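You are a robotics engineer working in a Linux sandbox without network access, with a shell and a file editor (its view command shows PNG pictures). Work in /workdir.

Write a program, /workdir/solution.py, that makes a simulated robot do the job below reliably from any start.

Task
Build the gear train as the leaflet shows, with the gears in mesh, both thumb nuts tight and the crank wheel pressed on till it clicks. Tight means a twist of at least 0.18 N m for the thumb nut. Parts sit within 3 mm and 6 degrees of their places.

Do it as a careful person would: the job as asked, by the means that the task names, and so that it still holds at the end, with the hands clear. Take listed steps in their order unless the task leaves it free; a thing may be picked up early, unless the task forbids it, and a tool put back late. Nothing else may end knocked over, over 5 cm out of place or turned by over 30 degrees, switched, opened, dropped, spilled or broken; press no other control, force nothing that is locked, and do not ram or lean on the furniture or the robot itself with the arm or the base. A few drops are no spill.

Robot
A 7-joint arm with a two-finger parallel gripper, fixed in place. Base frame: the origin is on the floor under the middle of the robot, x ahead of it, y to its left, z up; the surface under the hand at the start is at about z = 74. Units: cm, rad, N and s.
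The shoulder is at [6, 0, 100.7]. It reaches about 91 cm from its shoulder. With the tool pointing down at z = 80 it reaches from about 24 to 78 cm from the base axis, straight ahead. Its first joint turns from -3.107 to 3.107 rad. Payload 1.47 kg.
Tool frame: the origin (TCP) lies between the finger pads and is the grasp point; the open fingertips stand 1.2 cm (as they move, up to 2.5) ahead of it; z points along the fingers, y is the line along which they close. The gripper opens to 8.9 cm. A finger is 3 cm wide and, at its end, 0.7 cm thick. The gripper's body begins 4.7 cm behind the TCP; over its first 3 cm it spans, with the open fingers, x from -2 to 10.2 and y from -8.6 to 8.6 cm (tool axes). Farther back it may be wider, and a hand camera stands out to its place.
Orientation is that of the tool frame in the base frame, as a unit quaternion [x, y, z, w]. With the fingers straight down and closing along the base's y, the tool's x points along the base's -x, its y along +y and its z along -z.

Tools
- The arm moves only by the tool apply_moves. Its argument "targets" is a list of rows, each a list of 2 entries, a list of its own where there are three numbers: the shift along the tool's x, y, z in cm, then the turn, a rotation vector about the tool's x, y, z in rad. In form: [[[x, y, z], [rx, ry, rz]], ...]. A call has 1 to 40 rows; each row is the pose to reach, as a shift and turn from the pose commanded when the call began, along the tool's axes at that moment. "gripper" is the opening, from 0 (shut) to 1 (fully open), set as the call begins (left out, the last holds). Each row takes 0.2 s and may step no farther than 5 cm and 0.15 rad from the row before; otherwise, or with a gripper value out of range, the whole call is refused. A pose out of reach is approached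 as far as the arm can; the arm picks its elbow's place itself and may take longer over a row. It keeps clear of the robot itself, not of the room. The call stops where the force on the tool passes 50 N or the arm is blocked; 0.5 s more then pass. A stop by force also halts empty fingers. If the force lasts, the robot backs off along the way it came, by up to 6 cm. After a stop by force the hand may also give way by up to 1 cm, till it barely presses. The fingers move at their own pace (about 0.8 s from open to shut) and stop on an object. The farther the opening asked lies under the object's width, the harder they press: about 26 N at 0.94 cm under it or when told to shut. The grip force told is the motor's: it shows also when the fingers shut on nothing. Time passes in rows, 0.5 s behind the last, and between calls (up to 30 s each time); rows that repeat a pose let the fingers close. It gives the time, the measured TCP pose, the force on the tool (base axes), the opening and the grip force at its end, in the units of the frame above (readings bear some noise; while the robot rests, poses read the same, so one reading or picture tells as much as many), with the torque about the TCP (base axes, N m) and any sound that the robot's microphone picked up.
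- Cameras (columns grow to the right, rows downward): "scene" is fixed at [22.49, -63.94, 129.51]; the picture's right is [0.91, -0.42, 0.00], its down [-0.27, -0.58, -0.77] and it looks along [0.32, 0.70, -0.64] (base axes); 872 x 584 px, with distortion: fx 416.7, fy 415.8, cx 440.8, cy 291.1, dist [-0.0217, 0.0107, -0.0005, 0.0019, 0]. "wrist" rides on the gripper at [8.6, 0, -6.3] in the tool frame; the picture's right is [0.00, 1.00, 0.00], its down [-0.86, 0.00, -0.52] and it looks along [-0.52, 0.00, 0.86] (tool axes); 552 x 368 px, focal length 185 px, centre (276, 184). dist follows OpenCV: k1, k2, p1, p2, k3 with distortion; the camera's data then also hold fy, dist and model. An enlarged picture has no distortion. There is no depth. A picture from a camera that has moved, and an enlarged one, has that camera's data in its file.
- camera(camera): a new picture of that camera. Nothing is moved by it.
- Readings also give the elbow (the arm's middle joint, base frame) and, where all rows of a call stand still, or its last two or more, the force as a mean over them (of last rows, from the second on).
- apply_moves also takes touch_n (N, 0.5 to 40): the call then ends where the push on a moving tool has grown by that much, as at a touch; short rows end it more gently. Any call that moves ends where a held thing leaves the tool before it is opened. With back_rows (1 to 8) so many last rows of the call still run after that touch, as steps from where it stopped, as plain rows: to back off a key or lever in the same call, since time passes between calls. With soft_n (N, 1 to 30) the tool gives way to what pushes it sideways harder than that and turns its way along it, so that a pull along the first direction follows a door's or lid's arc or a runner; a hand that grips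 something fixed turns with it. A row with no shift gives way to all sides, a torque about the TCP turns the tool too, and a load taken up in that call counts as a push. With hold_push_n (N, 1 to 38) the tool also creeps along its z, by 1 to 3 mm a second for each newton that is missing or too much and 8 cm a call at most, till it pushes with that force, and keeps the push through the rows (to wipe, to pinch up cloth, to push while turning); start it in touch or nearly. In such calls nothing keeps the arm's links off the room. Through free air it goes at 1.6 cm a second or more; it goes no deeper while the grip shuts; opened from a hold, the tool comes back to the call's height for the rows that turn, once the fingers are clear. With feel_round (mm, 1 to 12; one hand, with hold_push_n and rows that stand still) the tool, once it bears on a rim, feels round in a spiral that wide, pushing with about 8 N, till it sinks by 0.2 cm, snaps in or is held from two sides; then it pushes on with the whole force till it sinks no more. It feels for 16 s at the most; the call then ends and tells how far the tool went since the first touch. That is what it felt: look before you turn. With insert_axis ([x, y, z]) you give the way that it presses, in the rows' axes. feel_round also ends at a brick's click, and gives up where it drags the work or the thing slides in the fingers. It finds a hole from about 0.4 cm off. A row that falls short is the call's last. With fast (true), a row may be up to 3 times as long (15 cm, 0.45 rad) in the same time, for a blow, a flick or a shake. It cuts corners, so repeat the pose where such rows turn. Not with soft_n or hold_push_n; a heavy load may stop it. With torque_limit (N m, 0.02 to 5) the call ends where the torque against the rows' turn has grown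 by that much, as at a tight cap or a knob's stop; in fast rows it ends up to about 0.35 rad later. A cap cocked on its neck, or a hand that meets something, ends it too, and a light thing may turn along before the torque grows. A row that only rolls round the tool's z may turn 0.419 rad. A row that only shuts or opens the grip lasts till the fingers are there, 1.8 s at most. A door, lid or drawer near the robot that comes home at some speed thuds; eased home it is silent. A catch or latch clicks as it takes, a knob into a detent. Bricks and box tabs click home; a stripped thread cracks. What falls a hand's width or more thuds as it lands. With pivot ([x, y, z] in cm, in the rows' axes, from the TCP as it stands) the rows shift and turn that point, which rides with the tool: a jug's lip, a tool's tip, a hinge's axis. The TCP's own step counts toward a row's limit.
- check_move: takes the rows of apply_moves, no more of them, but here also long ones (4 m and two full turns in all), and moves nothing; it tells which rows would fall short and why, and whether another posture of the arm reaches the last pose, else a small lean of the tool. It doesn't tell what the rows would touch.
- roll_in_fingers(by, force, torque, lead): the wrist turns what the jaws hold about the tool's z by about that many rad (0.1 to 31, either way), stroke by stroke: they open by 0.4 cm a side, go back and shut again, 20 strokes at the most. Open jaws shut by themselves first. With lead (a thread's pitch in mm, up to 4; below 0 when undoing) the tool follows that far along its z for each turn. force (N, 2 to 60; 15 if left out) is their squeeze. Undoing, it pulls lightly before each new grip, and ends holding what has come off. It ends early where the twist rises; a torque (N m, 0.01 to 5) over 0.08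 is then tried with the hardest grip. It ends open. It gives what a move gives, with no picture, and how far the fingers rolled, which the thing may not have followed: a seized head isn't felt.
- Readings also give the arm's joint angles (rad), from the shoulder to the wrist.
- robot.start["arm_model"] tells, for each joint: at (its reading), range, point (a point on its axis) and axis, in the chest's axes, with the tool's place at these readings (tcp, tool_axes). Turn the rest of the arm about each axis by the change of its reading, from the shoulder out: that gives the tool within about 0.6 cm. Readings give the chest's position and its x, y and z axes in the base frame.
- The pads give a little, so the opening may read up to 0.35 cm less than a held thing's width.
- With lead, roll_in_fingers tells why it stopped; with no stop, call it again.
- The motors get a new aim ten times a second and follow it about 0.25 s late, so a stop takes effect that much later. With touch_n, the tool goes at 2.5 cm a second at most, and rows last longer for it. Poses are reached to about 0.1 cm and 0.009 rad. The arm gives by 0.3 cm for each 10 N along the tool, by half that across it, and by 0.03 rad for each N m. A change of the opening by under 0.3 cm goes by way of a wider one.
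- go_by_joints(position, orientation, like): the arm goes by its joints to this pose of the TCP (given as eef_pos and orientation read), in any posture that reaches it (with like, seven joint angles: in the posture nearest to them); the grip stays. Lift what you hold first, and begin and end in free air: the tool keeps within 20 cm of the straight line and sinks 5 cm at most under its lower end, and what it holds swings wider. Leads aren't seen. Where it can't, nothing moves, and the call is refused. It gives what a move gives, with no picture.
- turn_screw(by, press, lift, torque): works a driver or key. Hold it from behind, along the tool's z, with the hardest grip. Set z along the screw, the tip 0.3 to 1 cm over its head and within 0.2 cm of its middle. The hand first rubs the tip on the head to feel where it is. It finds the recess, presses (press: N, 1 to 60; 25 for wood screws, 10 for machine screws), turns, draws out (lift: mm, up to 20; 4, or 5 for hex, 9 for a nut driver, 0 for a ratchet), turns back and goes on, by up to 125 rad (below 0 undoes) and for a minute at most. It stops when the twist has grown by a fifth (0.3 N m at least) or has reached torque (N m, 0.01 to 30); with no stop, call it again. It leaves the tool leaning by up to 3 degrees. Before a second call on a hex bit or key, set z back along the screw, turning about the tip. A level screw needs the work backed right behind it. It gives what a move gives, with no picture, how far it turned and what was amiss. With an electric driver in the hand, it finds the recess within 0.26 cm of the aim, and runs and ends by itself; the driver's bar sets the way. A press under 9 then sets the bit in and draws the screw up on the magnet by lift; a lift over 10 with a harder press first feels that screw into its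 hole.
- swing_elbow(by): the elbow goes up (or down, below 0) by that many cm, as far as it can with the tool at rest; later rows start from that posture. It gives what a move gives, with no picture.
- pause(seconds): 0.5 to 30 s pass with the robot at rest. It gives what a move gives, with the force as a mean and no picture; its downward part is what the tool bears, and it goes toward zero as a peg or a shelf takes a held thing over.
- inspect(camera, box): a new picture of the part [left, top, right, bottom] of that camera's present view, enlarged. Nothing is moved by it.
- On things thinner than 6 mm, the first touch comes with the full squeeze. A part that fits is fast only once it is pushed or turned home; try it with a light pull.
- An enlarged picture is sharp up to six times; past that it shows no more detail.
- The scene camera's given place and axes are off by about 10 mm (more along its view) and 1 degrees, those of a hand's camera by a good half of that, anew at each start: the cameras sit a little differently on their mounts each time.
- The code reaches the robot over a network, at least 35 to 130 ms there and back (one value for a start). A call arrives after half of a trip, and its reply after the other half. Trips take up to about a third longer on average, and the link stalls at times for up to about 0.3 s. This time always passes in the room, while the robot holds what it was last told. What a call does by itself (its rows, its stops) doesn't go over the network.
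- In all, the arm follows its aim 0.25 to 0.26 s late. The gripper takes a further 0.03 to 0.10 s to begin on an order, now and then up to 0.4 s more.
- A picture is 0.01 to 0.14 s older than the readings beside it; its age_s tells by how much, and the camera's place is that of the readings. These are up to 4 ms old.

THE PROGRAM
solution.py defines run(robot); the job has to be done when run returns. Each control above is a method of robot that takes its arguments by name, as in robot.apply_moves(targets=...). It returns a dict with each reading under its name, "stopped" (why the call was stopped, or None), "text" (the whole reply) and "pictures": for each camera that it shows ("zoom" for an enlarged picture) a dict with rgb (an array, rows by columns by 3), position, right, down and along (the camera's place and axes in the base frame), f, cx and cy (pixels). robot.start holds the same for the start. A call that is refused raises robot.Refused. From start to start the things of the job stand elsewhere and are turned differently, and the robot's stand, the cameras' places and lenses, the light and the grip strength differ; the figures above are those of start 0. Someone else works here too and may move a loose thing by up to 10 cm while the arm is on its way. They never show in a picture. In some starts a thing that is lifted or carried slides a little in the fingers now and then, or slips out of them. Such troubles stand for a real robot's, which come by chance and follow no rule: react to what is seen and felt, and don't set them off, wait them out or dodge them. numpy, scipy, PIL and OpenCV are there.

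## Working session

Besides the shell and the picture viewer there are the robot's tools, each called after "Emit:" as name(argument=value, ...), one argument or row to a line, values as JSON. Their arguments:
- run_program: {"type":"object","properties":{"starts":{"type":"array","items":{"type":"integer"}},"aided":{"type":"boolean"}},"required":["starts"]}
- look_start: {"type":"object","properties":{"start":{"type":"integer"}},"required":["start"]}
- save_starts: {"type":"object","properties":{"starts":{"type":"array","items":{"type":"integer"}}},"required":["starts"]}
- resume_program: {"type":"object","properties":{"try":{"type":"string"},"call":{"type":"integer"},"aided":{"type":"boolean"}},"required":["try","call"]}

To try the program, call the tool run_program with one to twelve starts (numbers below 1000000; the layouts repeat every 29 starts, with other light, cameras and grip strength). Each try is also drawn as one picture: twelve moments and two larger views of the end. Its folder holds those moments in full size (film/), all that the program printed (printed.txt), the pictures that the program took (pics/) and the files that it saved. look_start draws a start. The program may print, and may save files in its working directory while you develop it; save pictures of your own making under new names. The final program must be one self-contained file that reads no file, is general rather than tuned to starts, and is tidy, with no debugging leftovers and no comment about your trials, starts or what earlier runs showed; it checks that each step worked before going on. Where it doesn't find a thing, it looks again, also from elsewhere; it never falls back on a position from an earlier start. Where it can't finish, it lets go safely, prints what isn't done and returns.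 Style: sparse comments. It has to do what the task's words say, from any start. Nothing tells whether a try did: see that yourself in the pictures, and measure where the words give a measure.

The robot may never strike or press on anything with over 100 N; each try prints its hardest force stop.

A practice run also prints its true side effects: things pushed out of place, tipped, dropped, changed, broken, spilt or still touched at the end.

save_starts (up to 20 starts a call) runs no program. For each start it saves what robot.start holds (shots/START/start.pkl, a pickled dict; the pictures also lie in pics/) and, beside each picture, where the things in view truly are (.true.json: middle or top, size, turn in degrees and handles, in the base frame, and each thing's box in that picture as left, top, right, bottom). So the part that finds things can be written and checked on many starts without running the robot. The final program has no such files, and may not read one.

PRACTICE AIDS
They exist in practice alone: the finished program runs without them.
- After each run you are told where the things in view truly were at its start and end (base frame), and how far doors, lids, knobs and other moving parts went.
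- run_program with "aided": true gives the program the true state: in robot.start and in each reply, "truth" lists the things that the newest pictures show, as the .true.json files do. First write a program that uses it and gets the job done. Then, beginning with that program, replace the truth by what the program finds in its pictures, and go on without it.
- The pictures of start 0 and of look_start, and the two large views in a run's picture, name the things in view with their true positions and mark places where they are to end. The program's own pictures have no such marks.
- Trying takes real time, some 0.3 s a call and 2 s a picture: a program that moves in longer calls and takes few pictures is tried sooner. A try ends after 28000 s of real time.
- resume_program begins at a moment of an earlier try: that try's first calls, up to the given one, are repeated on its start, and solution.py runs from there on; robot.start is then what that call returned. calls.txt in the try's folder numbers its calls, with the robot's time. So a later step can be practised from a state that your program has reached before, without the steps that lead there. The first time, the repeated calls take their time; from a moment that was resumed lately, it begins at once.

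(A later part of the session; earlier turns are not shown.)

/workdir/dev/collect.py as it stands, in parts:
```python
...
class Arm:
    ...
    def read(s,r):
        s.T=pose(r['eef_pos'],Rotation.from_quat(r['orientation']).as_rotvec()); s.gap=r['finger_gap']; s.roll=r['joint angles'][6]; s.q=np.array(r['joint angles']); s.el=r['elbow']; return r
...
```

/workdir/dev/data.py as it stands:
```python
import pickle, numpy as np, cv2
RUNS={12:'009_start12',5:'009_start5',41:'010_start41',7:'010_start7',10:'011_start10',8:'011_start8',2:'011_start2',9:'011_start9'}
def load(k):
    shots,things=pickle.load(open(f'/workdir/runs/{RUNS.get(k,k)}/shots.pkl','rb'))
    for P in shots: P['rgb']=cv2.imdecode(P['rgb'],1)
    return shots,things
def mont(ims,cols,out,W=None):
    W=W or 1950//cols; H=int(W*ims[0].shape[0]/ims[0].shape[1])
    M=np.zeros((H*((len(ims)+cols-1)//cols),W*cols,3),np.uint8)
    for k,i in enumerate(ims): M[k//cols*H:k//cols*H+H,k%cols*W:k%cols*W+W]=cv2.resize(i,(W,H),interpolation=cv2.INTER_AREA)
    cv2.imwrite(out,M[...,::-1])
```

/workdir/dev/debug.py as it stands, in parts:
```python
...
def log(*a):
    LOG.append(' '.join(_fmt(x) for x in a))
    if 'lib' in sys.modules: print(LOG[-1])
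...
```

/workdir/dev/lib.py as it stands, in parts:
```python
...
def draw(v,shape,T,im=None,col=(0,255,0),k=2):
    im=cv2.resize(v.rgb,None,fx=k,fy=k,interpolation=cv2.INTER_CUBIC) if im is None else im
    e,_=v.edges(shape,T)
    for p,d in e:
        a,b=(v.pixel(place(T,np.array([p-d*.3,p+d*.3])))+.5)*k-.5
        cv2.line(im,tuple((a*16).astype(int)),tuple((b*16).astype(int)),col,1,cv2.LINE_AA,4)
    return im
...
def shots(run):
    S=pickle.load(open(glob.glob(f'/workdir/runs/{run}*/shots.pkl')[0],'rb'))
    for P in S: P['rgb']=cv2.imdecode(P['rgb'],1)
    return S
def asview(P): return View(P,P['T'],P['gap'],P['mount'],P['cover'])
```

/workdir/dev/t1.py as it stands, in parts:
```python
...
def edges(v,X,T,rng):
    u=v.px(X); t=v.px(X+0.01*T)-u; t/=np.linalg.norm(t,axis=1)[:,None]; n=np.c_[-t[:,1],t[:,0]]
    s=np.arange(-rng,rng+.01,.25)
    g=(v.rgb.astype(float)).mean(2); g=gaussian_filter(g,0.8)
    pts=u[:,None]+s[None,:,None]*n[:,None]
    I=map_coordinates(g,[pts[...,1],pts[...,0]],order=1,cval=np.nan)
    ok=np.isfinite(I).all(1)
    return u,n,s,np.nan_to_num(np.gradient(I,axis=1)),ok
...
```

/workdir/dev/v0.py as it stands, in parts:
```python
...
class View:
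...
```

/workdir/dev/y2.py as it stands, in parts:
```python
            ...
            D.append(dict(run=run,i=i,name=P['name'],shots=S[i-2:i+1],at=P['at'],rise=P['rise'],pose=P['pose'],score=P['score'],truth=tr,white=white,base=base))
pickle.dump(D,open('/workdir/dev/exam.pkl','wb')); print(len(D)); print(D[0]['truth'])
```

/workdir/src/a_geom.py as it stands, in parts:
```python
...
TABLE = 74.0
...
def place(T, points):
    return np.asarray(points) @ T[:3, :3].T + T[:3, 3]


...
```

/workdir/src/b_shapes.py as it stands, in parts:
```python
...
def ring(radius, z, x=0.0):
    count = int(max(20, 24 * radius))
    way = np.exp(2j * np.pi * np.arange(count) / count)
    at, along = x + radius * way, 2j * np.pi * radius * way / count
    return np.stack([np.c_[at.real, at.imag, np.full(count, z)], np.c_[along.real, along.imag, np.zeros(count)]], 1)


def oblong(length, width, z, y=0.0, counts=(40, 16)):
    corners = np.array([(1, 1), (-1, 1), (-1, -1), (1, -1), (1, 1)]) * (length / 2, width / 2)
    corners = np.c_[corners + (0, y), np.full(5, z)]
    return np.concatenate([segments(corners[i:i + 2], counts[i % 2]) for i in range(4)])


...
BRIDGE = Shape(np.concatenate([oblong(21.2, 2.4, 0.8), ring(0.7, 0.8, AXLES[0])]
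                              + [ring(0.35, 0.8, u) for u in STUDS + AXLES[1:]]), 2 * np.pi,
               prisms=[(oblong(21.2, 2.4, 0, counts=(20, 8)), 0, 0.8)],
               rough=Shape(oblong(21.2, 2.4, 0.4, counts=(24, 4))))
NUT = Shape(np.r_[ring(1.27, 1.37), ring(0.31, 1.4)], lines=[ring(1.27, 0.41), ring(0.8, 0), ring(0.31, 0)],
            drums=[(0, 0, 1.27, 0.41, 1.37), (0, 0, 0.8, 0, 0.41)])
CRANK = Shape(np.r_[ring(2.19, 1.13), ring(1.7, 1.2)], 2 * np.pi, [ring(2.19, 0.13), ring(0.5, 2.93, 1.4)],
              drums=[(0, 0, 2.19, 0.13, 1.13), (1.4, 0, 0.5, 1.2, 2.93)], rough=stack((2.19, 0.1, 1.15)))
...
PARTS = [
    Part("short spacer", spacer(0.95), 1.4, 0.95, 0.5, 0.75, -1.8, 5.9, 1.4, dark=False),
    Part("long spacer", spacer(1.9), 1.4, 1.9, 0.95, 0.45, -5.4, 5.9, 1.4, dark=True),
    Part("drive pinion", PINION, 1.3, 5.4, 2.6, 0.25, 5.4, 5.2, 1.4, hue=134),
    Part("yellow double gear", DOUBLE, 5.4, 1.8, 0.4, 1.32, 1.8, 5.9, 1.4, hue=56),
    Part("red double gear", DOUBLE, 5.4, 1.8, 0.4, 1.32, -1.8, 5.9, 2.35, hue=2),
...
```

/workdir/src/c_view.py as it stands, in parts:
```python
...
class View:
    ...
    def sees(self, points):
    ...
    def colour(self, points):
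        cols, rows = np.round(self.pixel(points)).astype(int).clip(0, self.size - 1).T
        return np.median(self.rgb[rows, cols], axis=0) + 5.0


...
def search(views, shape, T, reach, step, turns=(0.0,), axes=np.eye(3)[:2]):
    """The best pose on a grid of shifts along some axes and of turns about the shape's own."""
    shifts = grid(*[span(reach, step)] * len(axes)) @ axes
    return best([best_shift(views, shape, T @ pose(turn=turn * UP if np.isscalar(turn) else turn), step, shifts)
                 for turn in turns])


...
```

```bash
cd /workdir/dev; cat > y3.py <<'E'
from lib import *
D=pickle.load(open('exam.pkl','rb'))
byname={p.name:p for p in PARTS}
seen=set()
for d in D:
    part=byname[d['name']]; T=d['pose']; tr=d['truth']
    key=(d['run'],d['name'],tuple(np.round(T[:2,3]/3)))
    if key in seen: continue
    seen.add(key)
    V=[View(dict(P,rgb=cv2.imdecode(P['rgb'],1)),P['T'],P['gap'],P['mount'],P['cover']) for P in d['shots']]
    mid=place(T,part.middle)
    ok='?' if tr is None else ('T' if np.linalg.norm(mid-tr['centre'])<1.2 else 'F')
    pts=place(T, oblong(20,1.6,0.4)[:,0] if part.shape is BRIDGE else ring(0.36*part.width,part.waist)[:,0])
    cols=[];vis=[]
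    for v in V:
        s=v.sees(pts); vis.append(v.edges(part.shape,T)[1])
        if s.any(): cols.append(v.colour(pts[s]))
    out=[]
    for c in cols:
        l=np.log((c+5)/d['white']); ch=l@np.exp(2j*np.pi*np.arange(3)/3); out.append(f"{np.degrees(np.angle(ch)):5.0f} {abs(ch):.2f} {l.mean():5.2f}")
    print(d['name'][:12].ljust(12),d['run'][2:3]+d['run'][9:].ljust(3),str(d['i']).ljust(3),ok,f"{d['score']:.2f} v{sum(vis):.1f} low{place(T,part.shape.hull)[:,2].min()-TABLE:5.2f}",' | '.join(out))
E
python y3.py | sort -s -k1,2
```

```text
blue output  75   188 T 0.62 v3.0 low 1.14  -140 0.76 -0.69 |  -145 1.22 -0.70 |  -144 1.23 -0.73
blue output  75   193 T 0.65 v3.0 low-0.06  -140 0.88 -0.21 |  -143 1.07 -0.60 |  -142 0.88 -0.30
blue output  714  150 T 0.69 v3.0 low-0.02  -143 1.03 -0.66 |  -140 0.82 -0.30 |  -142 0.96 -0.41
blue output  714  155 T 0.68 v2.8 low-0.01  -143 0.88 -0.23 |  -142 1.09 -0.59 |  -142 1.04 -0.58
bridge plate 44   133 T 0.81 v2.9 low 0.32    35 1.04 -0.34 |    33 0.98 -0.29 |    40 1.75 -0.72
bridge plate 73   374 T 0.76 v2.9 low-0.10    31 1.03 -0.19 |    31 1.00 -0.22 |    30 1.03 -0.19
bridge plate 75   222 T 0.72 v2.9 low-0.15    30 0.95 -0.22 |    33 1.16 -0.37 |    21 0.71 -0.10
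bridge plate 75   247 F 0.51 v2.8 low-1.16    42 0.06 -0.16 |    50 0.07 -0.15 |    44 0.11 -0.41
bridge plate 75   269 F 0.57 v2.8 low-0.15    39 0.96 -0.52 |    45 0.14 -0.26 |    36 0.85 -0.62
bridge plate 75   291 F 0.45 v2.8 low-0.17    38 0.96 -0.50 |    45 0.14 -0.29 |    37 0.88 -0.76
bridge plate 75   335 F 0.46 v2.7 low-0.29    36 0.95 -0.64 |    41 0.66 -0.96 |    35 0.79 -0.64
bridge plate 76   74  T 0.84 v2.9 low-0.04    33 1.18 -0.27 |    34 1.22 -0.38 |    40 1.88 -0.67
bridge plate 76   79  T 0.84 v2.9 low-0.02    32 1.12 -0.34 |    33 1.22 -0.29 |    40 1.89 -0.60
bridge plate 77   184 T 0.78 v2.9 low 1.12    35 1.31 -0.41 |    30 1.01 -0.29 |    26 0.97 -0.26
bridge plate 77   327 T 0.78 v2.9 low-0.14    37 1.53 -0.50 |    22 0.81 -0.11 |    25 0.83 -0.05
bridge plate 713  74  T 0.78 v2.9 low-0.11    31 1.21 -0.48 |    36 1.25 -0.34 |    38 1.79 -0.75
bridge plate 713  79  T 0.76 v2.9 low-0.08    29 1.02 -0.35 |    34 1.06 -0.19 |    39 1.83 -0.72
bridge plate 714  184 T 0.74 v2.9 low-0.15    33 1.24 -0.37 |    26 0.94 -0.21 |    25 0.85 -0.14
bridge plate 714  189 T 0.73 v2.9 low-0.17    35 1.43 -0.46 |    21 0.80 -0.12 |    23 0.83 -0.12
crank wheel  76   101 F 0.86 v3.0 low-1.32  -101 0.03 -0.50 |  -140 0.12  0.06 |  -131 0.10 -0.22
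crank wheel  76   147 T 0.86 v3.0 low 0.53   -96 0.03 -0.44 |  -137 0.13  0.07 |  -130 0.09 -0.19
crank wheel  713  158 T 0.40 v3.0 low-0.69  -136 0.05 -0.06 |  -134 0.03 -0.28 |  -135 0.04 -0.21
crank wheel  713  161 F 0.23 v2.5 low 1.31    51 0.13  0.22 |  -157 0.03  0.18 |    44 0.19 -0.08
crank wheel  713  164 F 0.34 v3.0 low 1.62  -141 0.14 -0.44 |  -155 0.08  0.04 |  -142 0.07 -0.05
crank wheel  713  167 F 0.27 v2.0 low-0.17    33 1.06 -1.41 |    34 0.90 -1.07
drive pinion 72   391 ? 0.57 v2.9 low-0.06   137 0.84 -0.72 |   134 0.82 -0.82 |   135 0.78 -0.76
drive pinion 72   396 ? 0.63 v3.0 low-0.04   130 0.38 -1.14 |   130 0.53 -1.04 |   127 0.42 -1.20
drive pinion 73   137 T 0.45 v3.0 low 1.12   139 0.75 -0.87 |   139 0.86 -0.88 |   137 0.84 -0.79
drive pinion 73   212 F 0.11 v3.0 low 1.93    35 0.84 -0.52 |    32 0.86 -1.00 |    39 0.82 -0.92
drive pinion 73   215 F 0.11 v3.0 low 0.64    39 0.76 -0.40 |    35 1.21 -1.55 |    42 0.77 -0.96
drive pinion 73   218 F 0.11 v1.9 low 2.05    31 1.14 -1.51 |    34 1.12 -1.22
drive pinion 73   259 T 0.64 v3.0 low-0.04   126 0.40 -1.35 |   128 0.56 -1.24 |   130 0.41 -1.22
drive pinion 76   172 T 0.32 v2.8 low 0.58   123 0.72 -0.90 |   125 0.73 -0.82 |   128 0.73 -0.89
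drive pinion 76   185 T 0.70 v3.0 low 0.41   105 0.58 -1.17 |   110 0.61 -1.05 |   100 0.60 -1.16
drive pinion 77   81  T 0.46 v3.0 low 0.02   127 0.82 -0.89 |   129 0.82 -0.90 |   131 0.76 -0.78
drive pinion 77   86  T 0.54 v3.0 low-0.06   121 0.43 -1.01 |   123 0.47 -1.13 |   126 0.56 -1.01
first thumb  72   171 ? 0.81 v3.0 low-0.11    45 1.17 -0.98 |    50 0.90 -0.39 |    50 0.73 -0.05
first thumb  72   176 ? 0.32 v3.0 low-0.27    44 0.83 -0.63 |    47 0.70 -0.74 |    45 0.80 -0.87
first thumb  72   202 ? 0.90 v3.0 low-0.03    55 0.73  0.21 |    48 0.95 -0.46 |    49 0.87 -0.46
first thumb  73   403 F 0.42 v2.8 low 0.93  -129 0.11 -0.65 |  -170 0.03  0.25 |  -178 0.03  0.32
first thumb  73   426 F 0.48 v1.7 low-0.53  -148 0.03  0.22 |  -166 0.04  0.35 |  -163 0.05  0.21
first thumb  76   208 T 0.79 v3.0 low-0.10    58 0.65  0.22 |    47 1.12 -0.57 |    48 0.86 -0.32
first thumb  76   213 T 0.66 v3.0 low 0.02    47 1.12 -0.71 |    49 1.00 -0.87 |    44 1.10 -0.98
first thumb  77   358 F 0.55 v0.4 low 0.16   -93 0.09 -1.57
first thumb  713  202 T 0.88 v3.0 low-0.03    47 1.15 -0.93 |    50 0.89 -0.13 |    55 0.72  0.12
first thumb  714  302 F 0.50 v1.7 low-0.41  -142 0.07  0.22 |  -148 0.06  0.23 |  -153 0.08  0.18
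first thumb  714  415 F 0.43 v0.2 low-0.47 
long spacer  72   322 ? 0.79 v3.0 low-0.00    -1 0.05 -1.41 |     1 0.05 -1.53 |   -84 0.06 -1.34
long spacer  72   327 ? 0.76 v3.0 low-0.03     4 0.09 -1.44 |    -1 0.07 -1.41 |   -37 0.08 -1.60
long spacer  72   332 ? 0.75 v3.0 low-0.06    -3 0.07 -1.38 |   -28 0.08 -1.29 |   -83 0.07 -1.38
long spacer  73   98  T 0.74 v3.0 low-0.08    25 0.27 -1.89 |    51 0.04 -1.37 |    26 0.11 -1.32
long spacer  73   103 T 0.79 v3.0 low-0.02    30 0.15 -1.55 |    31 0.05 -1.47 |   -56 0.06 -1.48
long spacer  75   75  T 0.80 v3.0 low-0.06    29 0.17 -1.10 |    46 0.08 -1.08 |    50 0.17 -1.08
long spacer  75   80  T 0.78 v2.9 low-0.03    41 0.19 -1.39 |    33 0.22 -1.33 |    33 0.12 -1.44
long spacer  75   85  T 0.78 v3.0 low-0.00    71 0.01 -1.20 |    41 0.08 -1.37 |   -13 0.03 -1.31
long spacer  76   246 T 0.91 v3.0 low 0.03  -161 0.03 -1.14 |    40 0.02 -1.55 |  -125 0.02 -1.33
long spacer  76   251 T 0.91 v3.0 low 0.01    63 0.01 -1.29 |     1 0.04 -1.41 |  -175 0.01 -1.24
long spacer  714  75  T 0.92 v3.0 low-0.04  -157 0.04 -1.22 |   -86 0.05 -1.21 |   -86 0.03 -1.29
red double g 44   70  T 0.71 v3.0 low 0.35     9 1.33 -0.80 |     4 1.49 -1.13 |    -4 0.84 -0.42
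red double g 44   93  T 0.62 v3.0 low-0.02    -1 0.94 -0.59 |     8 1.60 -1.07 |     5 1.46 -0.89
red double g 44   98  T 0.71 v3.0 low 0.01    -4 0.77 -0.44 |     2 1.12 -0.69 |    -3 0.84 -0.37
red double g 72   143 ? 0.64 v3.0 low-0.09    -1 0.97 -0.51 |     3 1.55 -1.11 |    -6 0.67 -0.20
red double g 72   148 ? 0.70 v3.0 low-0.04    -1 0.95 -0.54 |     3 1.49 -1.17 |    -5 0.69 -0.19
red double g 73   294 F 0.41 v1.8 low-0.35    36 1.17 -1.18 |    34 1.03 -1.06
red double g 73   315 T 0.58 v2.8 low 2.33    -1 1.05 -0.50 |    -6 0.62 -0.41 |    -3 0.79 -0.38
red double g 75   149 T 0.69 v3.0 low-0.00     6 1.38 -0.88 |    -7 0.76 -0.30 |    -2 1.10 -0.63
red double g 75   154 T 0.68 v2.5 low-0.03    -2 1.10 -0.44 |     3 1.31 -0.96 |    -0 1.15 -0.48
red double g 75   159 T 0.68 v3.0 low-0.06    -4 0.85 -0.41 |     4 1.35 -0.96 |    -7 0.88 -0.35
red double g 76   46  T 0.73 v3.0 low-0.01    -1 1.03 -0.71 |     4 1.51 -1.03 |    -8 0.70 -0.36
red double g 76   51  T 0.69 v3.0 low-0.01    -4 0.88 -0.45 |     6 1.38 -0.89 |    -6 0.76 -0.29
red double g 77   144 T 0.64 v3.0 low-0.05    -8 0.54 -0.05 |     7 1.65 -0.93 |     5 1.57 -1.10
red double g 77   149 T 0.73 v3.0 low-0.02    -4 0.83 -0.25 |     0 1.00 -0.52 |     3 1.24 -0.72
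red double g 713  130 T 0.71 v3.0 low 0.38     7 1.33 -1.00 |     4 1.37 -0.98 |    -4 0.73 -0.30
red double g 713  135 T 0.70 v3.0 low 0.38     7 1.44 -1.07 |     6 1.50 -1.14 |    -3 0.75 -0.40
second thumb 72   230 ? 0.78 v3.0 low-0.16    47 1.10 -0.96 |    50 0.75  0.04 |    52 0.80  0.05
second thumb 72   235 ? 0.32 v3.0 low-0.18    51 1.11 -0.97 |    49 0.86 -0.75 |    47 0.72 -0.77
second thumb 72   261 ? 0.88 v3.0 low-0.07    50 0.85 -0.07 |    48 0.99 -0.57 |    52 0.80  0.05
second thumb 72   266 ? 0.86 v3.0 low-0.04    51 0.83  0.00 |    47 0.97 -0.56 |    51 0.79  0.00
second thumb 76   274 T 0.78 v3.0 low-0.10    54 0.68  0.18 |    47 1.05 -0.57 |    47 0.91 -0.40
second thumb 713  46  T 0.89 v3.0 low-0.01    47 1.19 -0.93 |    51 0.87 -0.05 |    52 0.81 -0.08
second thumb 713  51  T 0.86 v3.0 low 0.01    48 1.18 -0.95 |    51 0.89 -0.00 |    54 0.78  0.07
short spacer 70   46  F 0.36 v3.0 low 4.30   116 0.03 -0.69 |  -140 0.07  0.20 |  -137 0.12 -0.48
short spacer 70   79  F 0.39 v3.0 low 4.34    89 0.09 -0.68 |  -159 0.06  0.23 |  -136 0.12 -0.50
short spacer 72   46  T 0.79 v3.0 low-0.21  -155 0.05  0.18 |    39 0.01  0.23 |    25 0.05 -0.34
short spacer 72   115 T 0.88 v3.0 low-0.08  -140 0.05  0.24 |   -64 0.01  0.17 |  -137 0.07  0.30
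short spacer 72   120 ? 0.82 v3.0 low-0.17    37 0.05 -0.28 |    39 0.03  0.02 |  -143 0.06  0.22
short spacer 73   46  T 0.88 v3.0 low-0.05  -158 0.02 -0.04 |    42 0.08 -0.22 |  -148 0.05  0.08
short spacer 73   69  T 0.88 v3.0 low 1.16  -153 0.02  0.19 |  -154 0.07  0.34 |  -145 0.08  0.24
short spacer 75   46  T 0.84 v3.0 low 1.21  -144 0.11  0.22 |  -145 0.06  0.30 |  -136 0.05  0.18
short spacer 77   46  T 0.90 v3.0 low 1.18  -148 0.08  0.27 |  -147 0.04  0.19 |  -131 0.04  0.00
short spacer 713  230 T 0.79 v3.0 low-0.14  -165 0.09  0.36 |  -152 0.04  0.17 |    45 0.08 -0.31
short spacer 713  235 T 0.80 v3.0 low-0.15  -160 0.09  0.36 |    54 0.03  0.03 |    38 0.10 -0.35
short spacer 714  46  T 0.84 v3.0 low 1.19  -143 0.11  0.37 |  -145 0.08  0.33 |  -148 0.13  0.37
yellow doubl 72   289 ? 0.52 v3.0 low 0.35    52 1.77 -0.91 |    50 1.64 -0.92 |    46 1.44 -1.06
yellow doubl 72   294 ? 0.71 v3.0 low 0.35    54 2.26 -0.58 |    53 1.99 -0.76 |    48 0.92 -0.11
yellow doubl 75   120 T 0.61 v3.0 low 1.09    54 1.70 -0.54 |    50 0.86 -0.12 |    53 1.13 -0.08
yellow doubl 77   115 T 0.69 v2.9 low 1.18    52 1.53 -0.37 |    51 1.13 -0.10 |    50 0.92 -0.03
yellow doubl 713  102 T 0.70 v3.0 low-0.04    53 1.59 -0.43 |    55 2.37 -0.77 |    51 0.90 -0.04
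yellow doubl 713  107 T 0.72 v3.0 low-0.03    53 1.58 -0.48 |    54 2.27 -0.84 |    52 0.87  0.07
yellow doubl 714  110 T 0.69 v3.0 low-0.06    53 1.49 -0.20 |    54 1.85 -0.42 |    51 1.04 -0.01
yellow doubl 714  115 T 0.69 v3.0 low-0.04    54 1.15  0.11 |    53 1.63 -0.41 |    51 1.03 -0.04
```

```bash
cd /workdir; grep -n "set down" runs/017_start5/log.txt | head -3; n=$(grep -n "set down" runs/017_start5/log.txt | head -1 | cut -d: -f1); sed -n "$((n-8)),$((n+12))p" runs/017_start5/log.txt | cut -c1-290; echo; n=$(grep -n "set down" runs/017_start5/log.txt | sed -n 2p | cut -d: -f1); sed -n "$((n-8)),$((n+8))p" runs/017_start5/log.txt | cut -c1-290
```

```text
152:set down long spacer tilt 1.300 7.900 [ 41.46  -22.116  76.573]
177:set down long spacer tilt 1.300 8.705 [ 42.03  -22.576  76.439]
365:set down red double gear tilt 1.400 8.149 [44.028 10.297 77.387]
    truth 76 long spacer (46.300 -20.700 74.700) yaw -93.000 tilt 90 (73.900 75.500)
grip long spacer [ 47.299 -20.688  74.634] 1.550 ([ 3.099  0.     0.     1.    -0.     1.4  ] back 0.032 room 3.058 cost 2.925)
  move [ 45.351 -20.605  85.   ] 2 {'gripper': np.float64(0.3146067415730337)} err [ 0.099  0.015 -0.06 ] [0.    0.004 0.005] F [0.3, 0.2, -0.2] gap 2.73 t 286.3 
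  move [ 45.351 -20.605  78.598] 3 {} err [-0.031  0.025 -0.078] [-0.002  0.    -0.005] F [-0.7, 0.2, -0.1] gap 2.73 t 287.6 
loose long spacer 0.873 [ 47.367 -20.708  74.634] -2.414 moved [ 0.067 -0.02 ]
    truth 77 long spacer (46.300 -20.700 74.700) yaw -93.000 tilt 90 (73.900 75.500)
  move [ 45.419 -20.624  76.598] 8 {'touch_n': 5} err [ 0.131 -0.196 -0.008] [-0.002  0.     0.005] F [0.4, 0.3, 0.2] gap 2.73 t 290.0 
  move [ 45.419 -20.624  76.598] 2 {} err [-0.049 -0.066  0.002] [-0.002  0.    -0.005] F [-0.7, 0.0, -0.3] gap 2.73 t 291.1 
set down long spacer tilt 1.300 7.900 [ 41.46  -22.116  76.573]
  move [ 45.38  -20.69   79.464] 4 {} err [0.05  0.08  0.076] [0. 0. 0.] F [0.5, 0.8, -0.8] gap 1.34 t 296.2 
  move [ 43.367 -21.422  80.09 ] 19 {} err [-0.047  0.052 -0.09 ] [0.008 0.002 0.005] F [0.4, -0.2, 0.0] gap 1.34 t 300.7 
  move [ 41.46  -22.116  80.09 ] 19 {} err [-0.03  -0.034 -0.02 ] [0.005 0.002 0.003] F [0.8, 0.6, 0.4] gap 1.34 t 306.5 
  move [ 41.46  -22.116  77.773] 4 {} err [ 0.16  -0.114  0.357] [-0.005 -0.007  0.002] F [-0.3, 0.0, -0.2] gap 1.34 t 307.9 the wrist leant on something, up to 25 N
  move [ 41.46  -22.116  76.323] 14 {'touch_n': 3} err [ 0.54  -0.654  1.927] [-0.025 -0.013  0.001] F [-0.2, -0.7, 0.9] gap 1.34 t 309.5 the wrist leant on something, up to 41 N | hardest press of base, trunk or arm so far: 32 N | stops so far: 1 | stopped in row 5: the arm was blocked (h
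  move [ 42.   -22.77  82.26] 3 {} err [-0.04  0.17  0.03] [-0.002  0.001  0.002] F [0.6, -0.6, 0.4] gap 2.76 t 311.7 hardest press of base, trunk or arm so far: 32 N | stops so far: 1
  move [ 41.96 -22.6   86.  ] 2 {} err [-0.03  0.    0.16] [ 0.    -0.002 -0.003] F [0.3, 1.0, -0.5] gap 2.76 t 312.8 hardest press of base, trunk or arm so far: 32 N | stops so far: 1
  move [ 41.93 -22.6   89.  ] 3 {} err [ 0.21 -0.03  0.03] [-0.     0.002  0.003] F [-1.0, -0.2, 0.1] gap 2.76 t 314.0 hardest press of base, trunk or arm so far: 32 N | stops so far: 1
  move [ 41.697 -21.521  89.785] 2 {'gripper': 1.0} err [-0.037 -0.039 -0.025] [-0.001 -0.    -0.001] F [0.0, 0.2, 0.4] gap 8.82 t 319.2 hardest press of base, trunk or arm so far: 32 N | stops so far: 1
  move [ 43.332 -23.649  89.785] 2 {'gripper': 1.0} err [-0.052 -0.061  0.035] [-0.001  0.    -0.003] F [-0.4, 0.1, -0.2] gap 8.82 t 323.3 hardest press of base, trunk or arm so far: 32 N | stops so far: 1
  move [ 44.406 -20.58   89.785] 2 {'gripper': 1.0} err [ 0.014 -0.04   0.015] [-0.006  0.004 -0.006] F [-0.7, 0.5, 0.0] gap 8.82 t 327.7 hardest press of base, trunk or arm so far: 32 N | stops so far: 1
  hunt long spacer [ 43.359 -21.936] rough 0.290 (0.631 0.631 0.620 0.620 0.679 0.679 0.480 0.480)

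loose long spacer 0.759 [ 40.195 -24.955  74.667] 2.111 moved [ 0.024 -0.028]
    truth 81 long spacer (40.900 -24.300 74.700) yaw 133.000 tilt 90 (73.900 75.500)
grip long spacer [ 40.195 -24.955  74.667] 1.552 ([ 0.761  0.     0.     1.    -0.     1.4  ] back 0.035 room 5.900 cost 2.972)
  move [ 41.607 -23.611  85.   ] 2 {'gripper': np.float64(0.3146067415730337)} err [ 0.003  0.091 -0.02 ] [ 0.003 -0.003 -0.001] F [-0.2, 0.7, -0.2] gap 2.83 t 340.0 hardest press of base, trunk or arm so far: 32 N | stops so far: 1
  move [ 41.607 -23.611  78.633] 3 {} err [ 0.003  0.091 -0.023] [-0.003  0.003 -0.003] F [0.0, 0.3, 0.0] gap 2.83 t 341.2 hardest press of base, trunk or arm so far: 32 N | stops so far: 1
loose long spacer 0.729 [ 40.171 -24.943  74.667] 2.107 moved [-0.024  0.012]
    truth 82 long spacer (40.900 -24.300 74.700) yaw 133.000 tilt 90 (73.900 75.500)
  move [ 41.584 -23.599  76.633] 8 {'touch_n': 5} err [ 0.006 -0.121 -0.113] [-0.003  0.003 -0.003] F [-0.4, -0.6, -0.5] gap 2.83 t 343.6 hardest press of base, trunk or arm so far: 32 N | stops so far: 1
set down long spacer tilt 1.300 8.705 [ 42.03  -22.576  76.439]
  move [ 41.57 -23.71  79.37] 4 {} err [ 0.   -0.01  0.03] [-0. -0.  0.] F [-0.3, 0.0, -0.1] gap 1.35 t 348.7 hardest press of base, trunk or arm so far: 32 N | stops so far: 1
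  move [ 42.03  -22.576  79.941] 13 {} err [-0.03  -0.014 -0.091] [-0.001  0.004  0.001] F [0.4, 0.2, 0.9] gap 1.35 t 351.9 hardest press of base, trunk or arm so far: 32 N | stops so far: 1
  move [ 42.03  -22.576  77.639] 4 {} err [ 0.05   0.026 -0.019] [-0.002  0.003  0.003] F [0.1, -0.8, 0.0] gap 1.35 t 353.4 hardest press of base, trunk or arm so far: 32 N | stops so far: 1
  move [ 42.03  -22.576  76.189] 11 {'touch_n': 3} err [-0.01  -0.024  0.931] [ 0.    -0.002 -0.   ] F [0.8, 1.1, 0.6] gap 1.35 t 355.2 hardest press of base, trunk or arm so far: 32 N | stops so far: 1 | stopped in row 6: the force on the tool changed by as much as was asked; the commande
  move [ 42.01 -22.61  81.11] 3 {} err [ 0.14 -0.03 -0.15] [-0.  0.  0.] F [0.3, -0.4, -0.8] gap 2.75 t 357.5 hardest press of base, trunk or arm so far: 32 N | stops so far: 1
  move [ 42.15 -22.64  86.  ] 3 {} err [-0.14  0.19  0.32] [ 0.     0.002 -0.001] F [0.4, -0.5, 0.3] gap 2.75 t 358.7 hardest press of base, trunk or arm so far: 32 N | stops so far: 1
  move [ 42.01 -22.45  89.  ] 3 {} err [-0.04  0.02 -0.01] [-0.    -0.002  0.001] F [0.3, 0.6, -0.7] gap 2.75 t 360.0 hardest press of base, trunk or arm so far: 32 N | stops so far: 1
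  move [ 41.129 -20.864  89.785] 2 {'gripper': 1.0} err [ 0.051 -0.086  0.005] [0.002 0.003 0.002] F [0.5, 0.0, -0.9] gap 8.9 t 367.9 hardest press of base, trunk or arm so far: 32 N | stops so far: 1
```

```bash
cd /workdir; cat > dev/forces.py <<'E'
import sys,re,glob,math
for r in sys.argv[1:]:
  for f in sorted(glob.glob(f'/workdir/runs/{r}/log.txt')):
    L=open(f).read().split('\n')
    for i,l in enumerate(L):
        m=re.search(r' F \[(.*?)\]',l)
        if m and l.startswith('  move'):
            F=[float(x) for x in m[1].split(',')]
            if math.hypot(*F)>22 or 'blocked' in l: print(f.split('/')[-2],i,re.sub(r' +',' ',l)[:230])
E
python dev/forces.py '017*' '014*'
```

```text
017_start14 481  move [64.724 -1.606 76.511] 2 {} err [ 0.136 -0.024 0.369] [-0.003 -0. 0.003] F [-5.5, 0.1, 21.8] gap 3.34 t 886.4 
017_start14 482  move [64.724 -1.606 76.511] 2 {} err [ 0.136 -0.044 0.379] [ 0. -0.003 -0.001] F [-3.4, -0.4, 25.3] gap 3.34 t 887.3 
017_start14 483  move [64.724 -1.606 76.511] 2 {} err [ 0.156 -0.044 0.369] [-0.001 -0.001 -0.001] F [-5.6, -2.1, 30.9] gap 3.32 t 888.3 
017_start14 484  move [64.724 -1.606 76.511] 2 {} err [ 0.176 -0.034 0.369] [-0.003 -0. -0.001] F [-4.8, -1.6, 36.5] gap 3.4 t 889.3 
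017_start14 485  move [64.724 -1.606 76.511] 2 {} err [ 0.176 -0.054 0.359] [0.006 0.003 0. ] F [-4.7, -1.1, 41.5] gap 3.4 t 890.3 
017_start14 486  move [64.724 -1.606 76.511] 2 {} err [ 0.156 -0.034 0.369] [-0.007 -0.002 0. ] F [-3.8, -1.9, 45.1] gap 3.36 t 891.3 
017_start5 156  move [ 41.46 -22.116 76.323] 14 {'touch_n': 3} err [ 0.54 -0.654 1.927] [-0.025 -0.013 0.001] F [-0.2, -0.7, 0.9] gap 1.34 t 309.5 the wrist leant on something, up to 41 N | hardest press of base, trunk or arm so far: 32 N | stop
017_start5 589  move [51.287 11.706 76.657] 2 {} err [ 0.083 -0.046 0.223] [ 0. -0.006 -0.005] F [-0.3, -7.1, 21.7] gap 3.07 t 1185.6 hardest press of base, trunk or arm so far: 32 N | stops so far: 1
017_start5 590  move [51.287 11.706 76.657] 2 {} err [ 0.093 -0.046 0.213] [ 0. -0.008 -0.008] F [-1.1, -10.0, 24.6] gap 3.07 t 1186.7 hardest press of base, trunk or arm so far: 32 N | stops so far: 1
017_start5 591  move [51.287 11.706 76.657] 2 {} err [ 0.103 -0.056 0.233] [ 0. -0.003 0.001] F [-2.7, -10.7, 28.8] gap 3.07 t 1187.7 hardest press of base, trunk or arm so far: 32 N | stops so far: 1
017_start5 592  move [51.287 11.706 76.657] 2 {} err [ 0.163 -0.066 0.203] [ 0. -0.008 0.001] F [-2.3, -10.9, 32.8] gap 3.07 t 1188.7 hardest press of base, trunk or arm so far: 32 N | stops so far: 1
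017_start5 593  move [51.287 11.706 76.657] 2 {} err [ 0.233 -0.056 0.203] [ 0.003 -0.008 0.001] F [0.0, -12.6, 34.7] gap 3.17 t 1189.8 hardest press of base, trunk or arm so far: 32 N | stops so far: 1
017_start5 594  move [51.287 11.706 76.657] 2 {} err [ 0.053 -0.026 0.233] [-0.004 -0.002 -0.002] F [-0.6, -12.6, 38.1] gap 3.11 t 1190.8 hardest press of base, trunk or arm so far: 32 N | stops so far: 1
017_start5 595  move [51.287 11.706 76.657] 2 {} err [ 0.043 -0.026 0.213] [-0.004 -0.007 -0.002] F [-0.9, -15.0, 40.5] gap 3.11 t 1191.9 hardest press of base, trunk or arm so far: 32 N | stops so far: 1
017_start5 596  move [51.287 11.706 76.657] 2 {} err [ 0.043 -0.036 0.223] [ 0.006 -0.006 -0.005] F [-1.4, -14.1, 44.4] gap 3.11 t 1192.9 hardest press of base, trunk or arm so far: 32 N | stops so far: 1
```

```bash
cd /workdir; cat > dev/sd.py <<'E'
import sys,re,glob,math
for r in sys.argv[1:]:
  for f in sorted(glob.glob(f'/workdir/runs/{r}/log.txt')):
    L=open(f).read().split('\n')
    for i,l in enumerate(L):
        if l.startswith('set down'):
            t=float(re.search(r'tilt (\S+)',l)[1])
            if abs(t)<0.5: continue
            g=[x for x in L[:i] if x.startswith('grip')][-1]
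            m=[x for x in L[i:i+9] if "'touch_n': 3" in x]
            ex=[x for x in L[i:i+22] if x.startswith('examined')]
            n=lambda s:re.sub(r'(\d+\.\d\d)\d+',r'\1',re.sub(r' +',' ',s))
            if m: print(f.split('/')[-2][9:],n(l[9:]),'|',n(re.search(r'\((\[.*?\])',g)[1]),n(re.search(r'err \[.*?\]',m[0])[0]),'S' if 'stopped' in m[0] else '-', n(ex[0].split('axis')[1]) if ex else '')
E
python dev/sd.py '017*' '014*'
```

```text
14 yellow double gear tilt 1.35 8.55 [41.1 -2.72 76.92] | [-2.79 0. 0. 0. -0.6 1.4 ] err [-0.1 -0.02 0.88] S  [-0.00 0.00 1. ]
14 blue output gear tilt 1.30 8.09 [44.11 -4.89 76.15 ] | [ 0.00 0. 0. -1. -0.37 1.4 ] err [0.00 0.03 1.21 ] S  [0.00 0.00 1. ]
2 first thumb nut tilt 1.30 7.98 [40.41 -6.04 76.41] | [-1.57 0. 0. 0.5 -0. 1.4 ] err [-0.03 -0.09 0.92] S  [0.28 0.27 0.91]
2 first thumb nut tilt 1.30 8.96 [37.87 -8.79 76.46] | [-2.34 0. 0. 1. -0.15 1.4 ] err [-0.03 0.02 0.91] S  [0.00 0.00 1. ]
2 second thumb nut tilt 1.30 7.78 [45.87 -3.81 76.38] | [ 1.04 0. 0. 0.5 -0. 1.4 ] err [-0.16 0.06 0.95] S  [-0.27 -0.35 -0.89]
2 second thumb nut tilt 1.30 8.41 [45.97 -3.63 76.54 ] | [ 1.05 0. 0. 1. -0.07 1.4 ] err [ 0.00 -0.05 0.76 ] S  [ 0.02 -0.00 1. ]
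2 yellow double gear tilt 1.25 8.64 [58.15 18.76 76.67] | [-0.69 0. 0. 0.5 -0. 1.4 ] err [0.08 0.03 1.10] S  [0.00 0.00 1. ]
2 long spacer tilt 1.35 7.35 [ 35.39 -18.20 76.56] | [ 2.03 0. 0. 1. -0. 1.4 ] err [-0.01 0.09 1.23] S  [0.95 0.30 0.00]
2 long spacer tilt 1.35 8.02 [ 35.32 -18.26 76.56] | [ 0.31 0. 0. 1. -0. 1.4 ] err [0.07 0.05 1.18] S  [-0.82 -0.56 -0.01]
2 long spacer tilt 1.35 8.08 [ 35.32 -18.26 76.56] | [ 0.59 0. 0. 1. -0. 1.4 ] err [0.03 0.05 1.26] S  [-0.82 -0.56 -0.03 ]
2 long spacer tilt 1.30 8.09 [ 35.43 -18.18 76.55] | [ 0.59 0. 0. 1. -0. 1.4 ] err [-0.00 0.00 0.81] S  [0.00 0.01 1. ]
2 drive pinion tilt 1.40 8.83 [36.03 0.92 77.17] | [ 1.66 0. 0. 0. -0.15 1.4 ] err [0.01 0.04 1.05] S  [ 0. -0.00 1. ]
3 long spacer tilt 1.30 7.93 [ 44.04 -21.67 76.21] | [ 6.15 0. 0. 0.5 -0. 1.4 ] err [ 0.06 -0.01 1.11] S  [-0.92 -0.38 0.00]
3 long spacer tilt 1.30 8.83 [ 44.11 -21.62 76.58] | [ 0.39 0. 0. 1. -0. 1.4 ] err [0.03 0.01 0.72] S  [-0.00 -0.00 -1. ]
3 drive pinion tilt 1.40 8.18 [39.56 1.19 77.06 ] | [-1.73 0.15 0. 0. -0.22 0.7 ] err [-0.00 -0.02 1.19 ] S  [-0. -0.00 1. ]
5 long spacer tilt 1.30 7.90 [ 41.46 -22.11 76.57] | [ 3.09 0. 0. 1. -0. 1.4 ] err [ 0.54 -0.65 1.92] S  [-0.73 -0.67 -0.01]
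5 long spacer tilt 1.30 8.70 [ 42.03 -22.57 76.43] | [ 0.76 0. 0. 1. -0. 1.4 ] err [-0.01 -0.02 0.93] S  [-0.01 -0.00 -1. ]
5 red double gear tilt 1.40 8.14 [44.02 10.29 77.38] | [ 0.00 0. 0. 0.5 -0.37 1.4 ] err [ 0.08 -0.11 0.83] S  [-0.00 0.00 -1. ]
5 red double gear tilt 1.35 8.28 [43.61 14.41 77.01] | [ 1.92 0. 0. 0. -0.52 1.4 ] err [-0.03 0.05 0.79] S  [0.00 0. 1. ]
6 drive pinion tilt 1.40 7.21 [63.49 12.71 77.46 ] | [ 1.86 0. 0. 0. -0.15 1.4 ] err [-0.01 0.01 0.78 ] S  [ 0.00 -0.00 1. ]
6 first thumb nut tilt 1.30 8.69 [37.71 -8.58 76.29] | [-1.57 0. 0. 0.5 -0. 1.4 ] err [-0.02 -0.02 1.03] S  [ 0.13 -0.99 -0.00]
6 first thumb nut tilt 1.30 8.71 [37.74 -8.80 76.50] | [-1.42 0. 0. 1. -0.15 1.4 ] err [-0.01 0.04 0.90] S  [-0.01 0.00 1. ]
6 second thumb nut tilt 1.30 8.84 [36.89 -9.11 76.44] | [ 1.39 0. 0. 0.5 -0. 1.4 ] err [0.00 0.08 0.88] S  [0.64 0.76 0.00]
6 second thumb nut tilt 1.30 8.90 [36.97 -9.02 76.42] | [ 0.83 0. 0. 1. -0.15 1.4 ] err [-0.01 -0.10 0.95] S  [-0.02 0.00 1. ]
7 drive pinion tilt 1.35 7.95 [ 39.36 -15.98 77.00] | [ 1.29 0.15 0. 0. -0.6 1.4 ] err [0.01 0.03 0.85] S  [-0.00 0.01 1. ]
```

```bash
cd /workdir; cat > dev/y1.py <<'E'
from lib import *
ims=[]
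for run,i in (('017_start2',176),('017_start2',235)):
    S=shots(run)
    for P in S[i-2:i+1]: ims.append(draw(asview(P),NUT,S[i]['pose'],k=1))
S=shots('017_start13')
for P in S[156:159]: ims.append(draw(asview(P),CRANK,S[158]['pose'],k=1))
mont(ims,3,'/tmp/a.png',552)
E
cd dev; python y1.py
```

```text
(no output)
```

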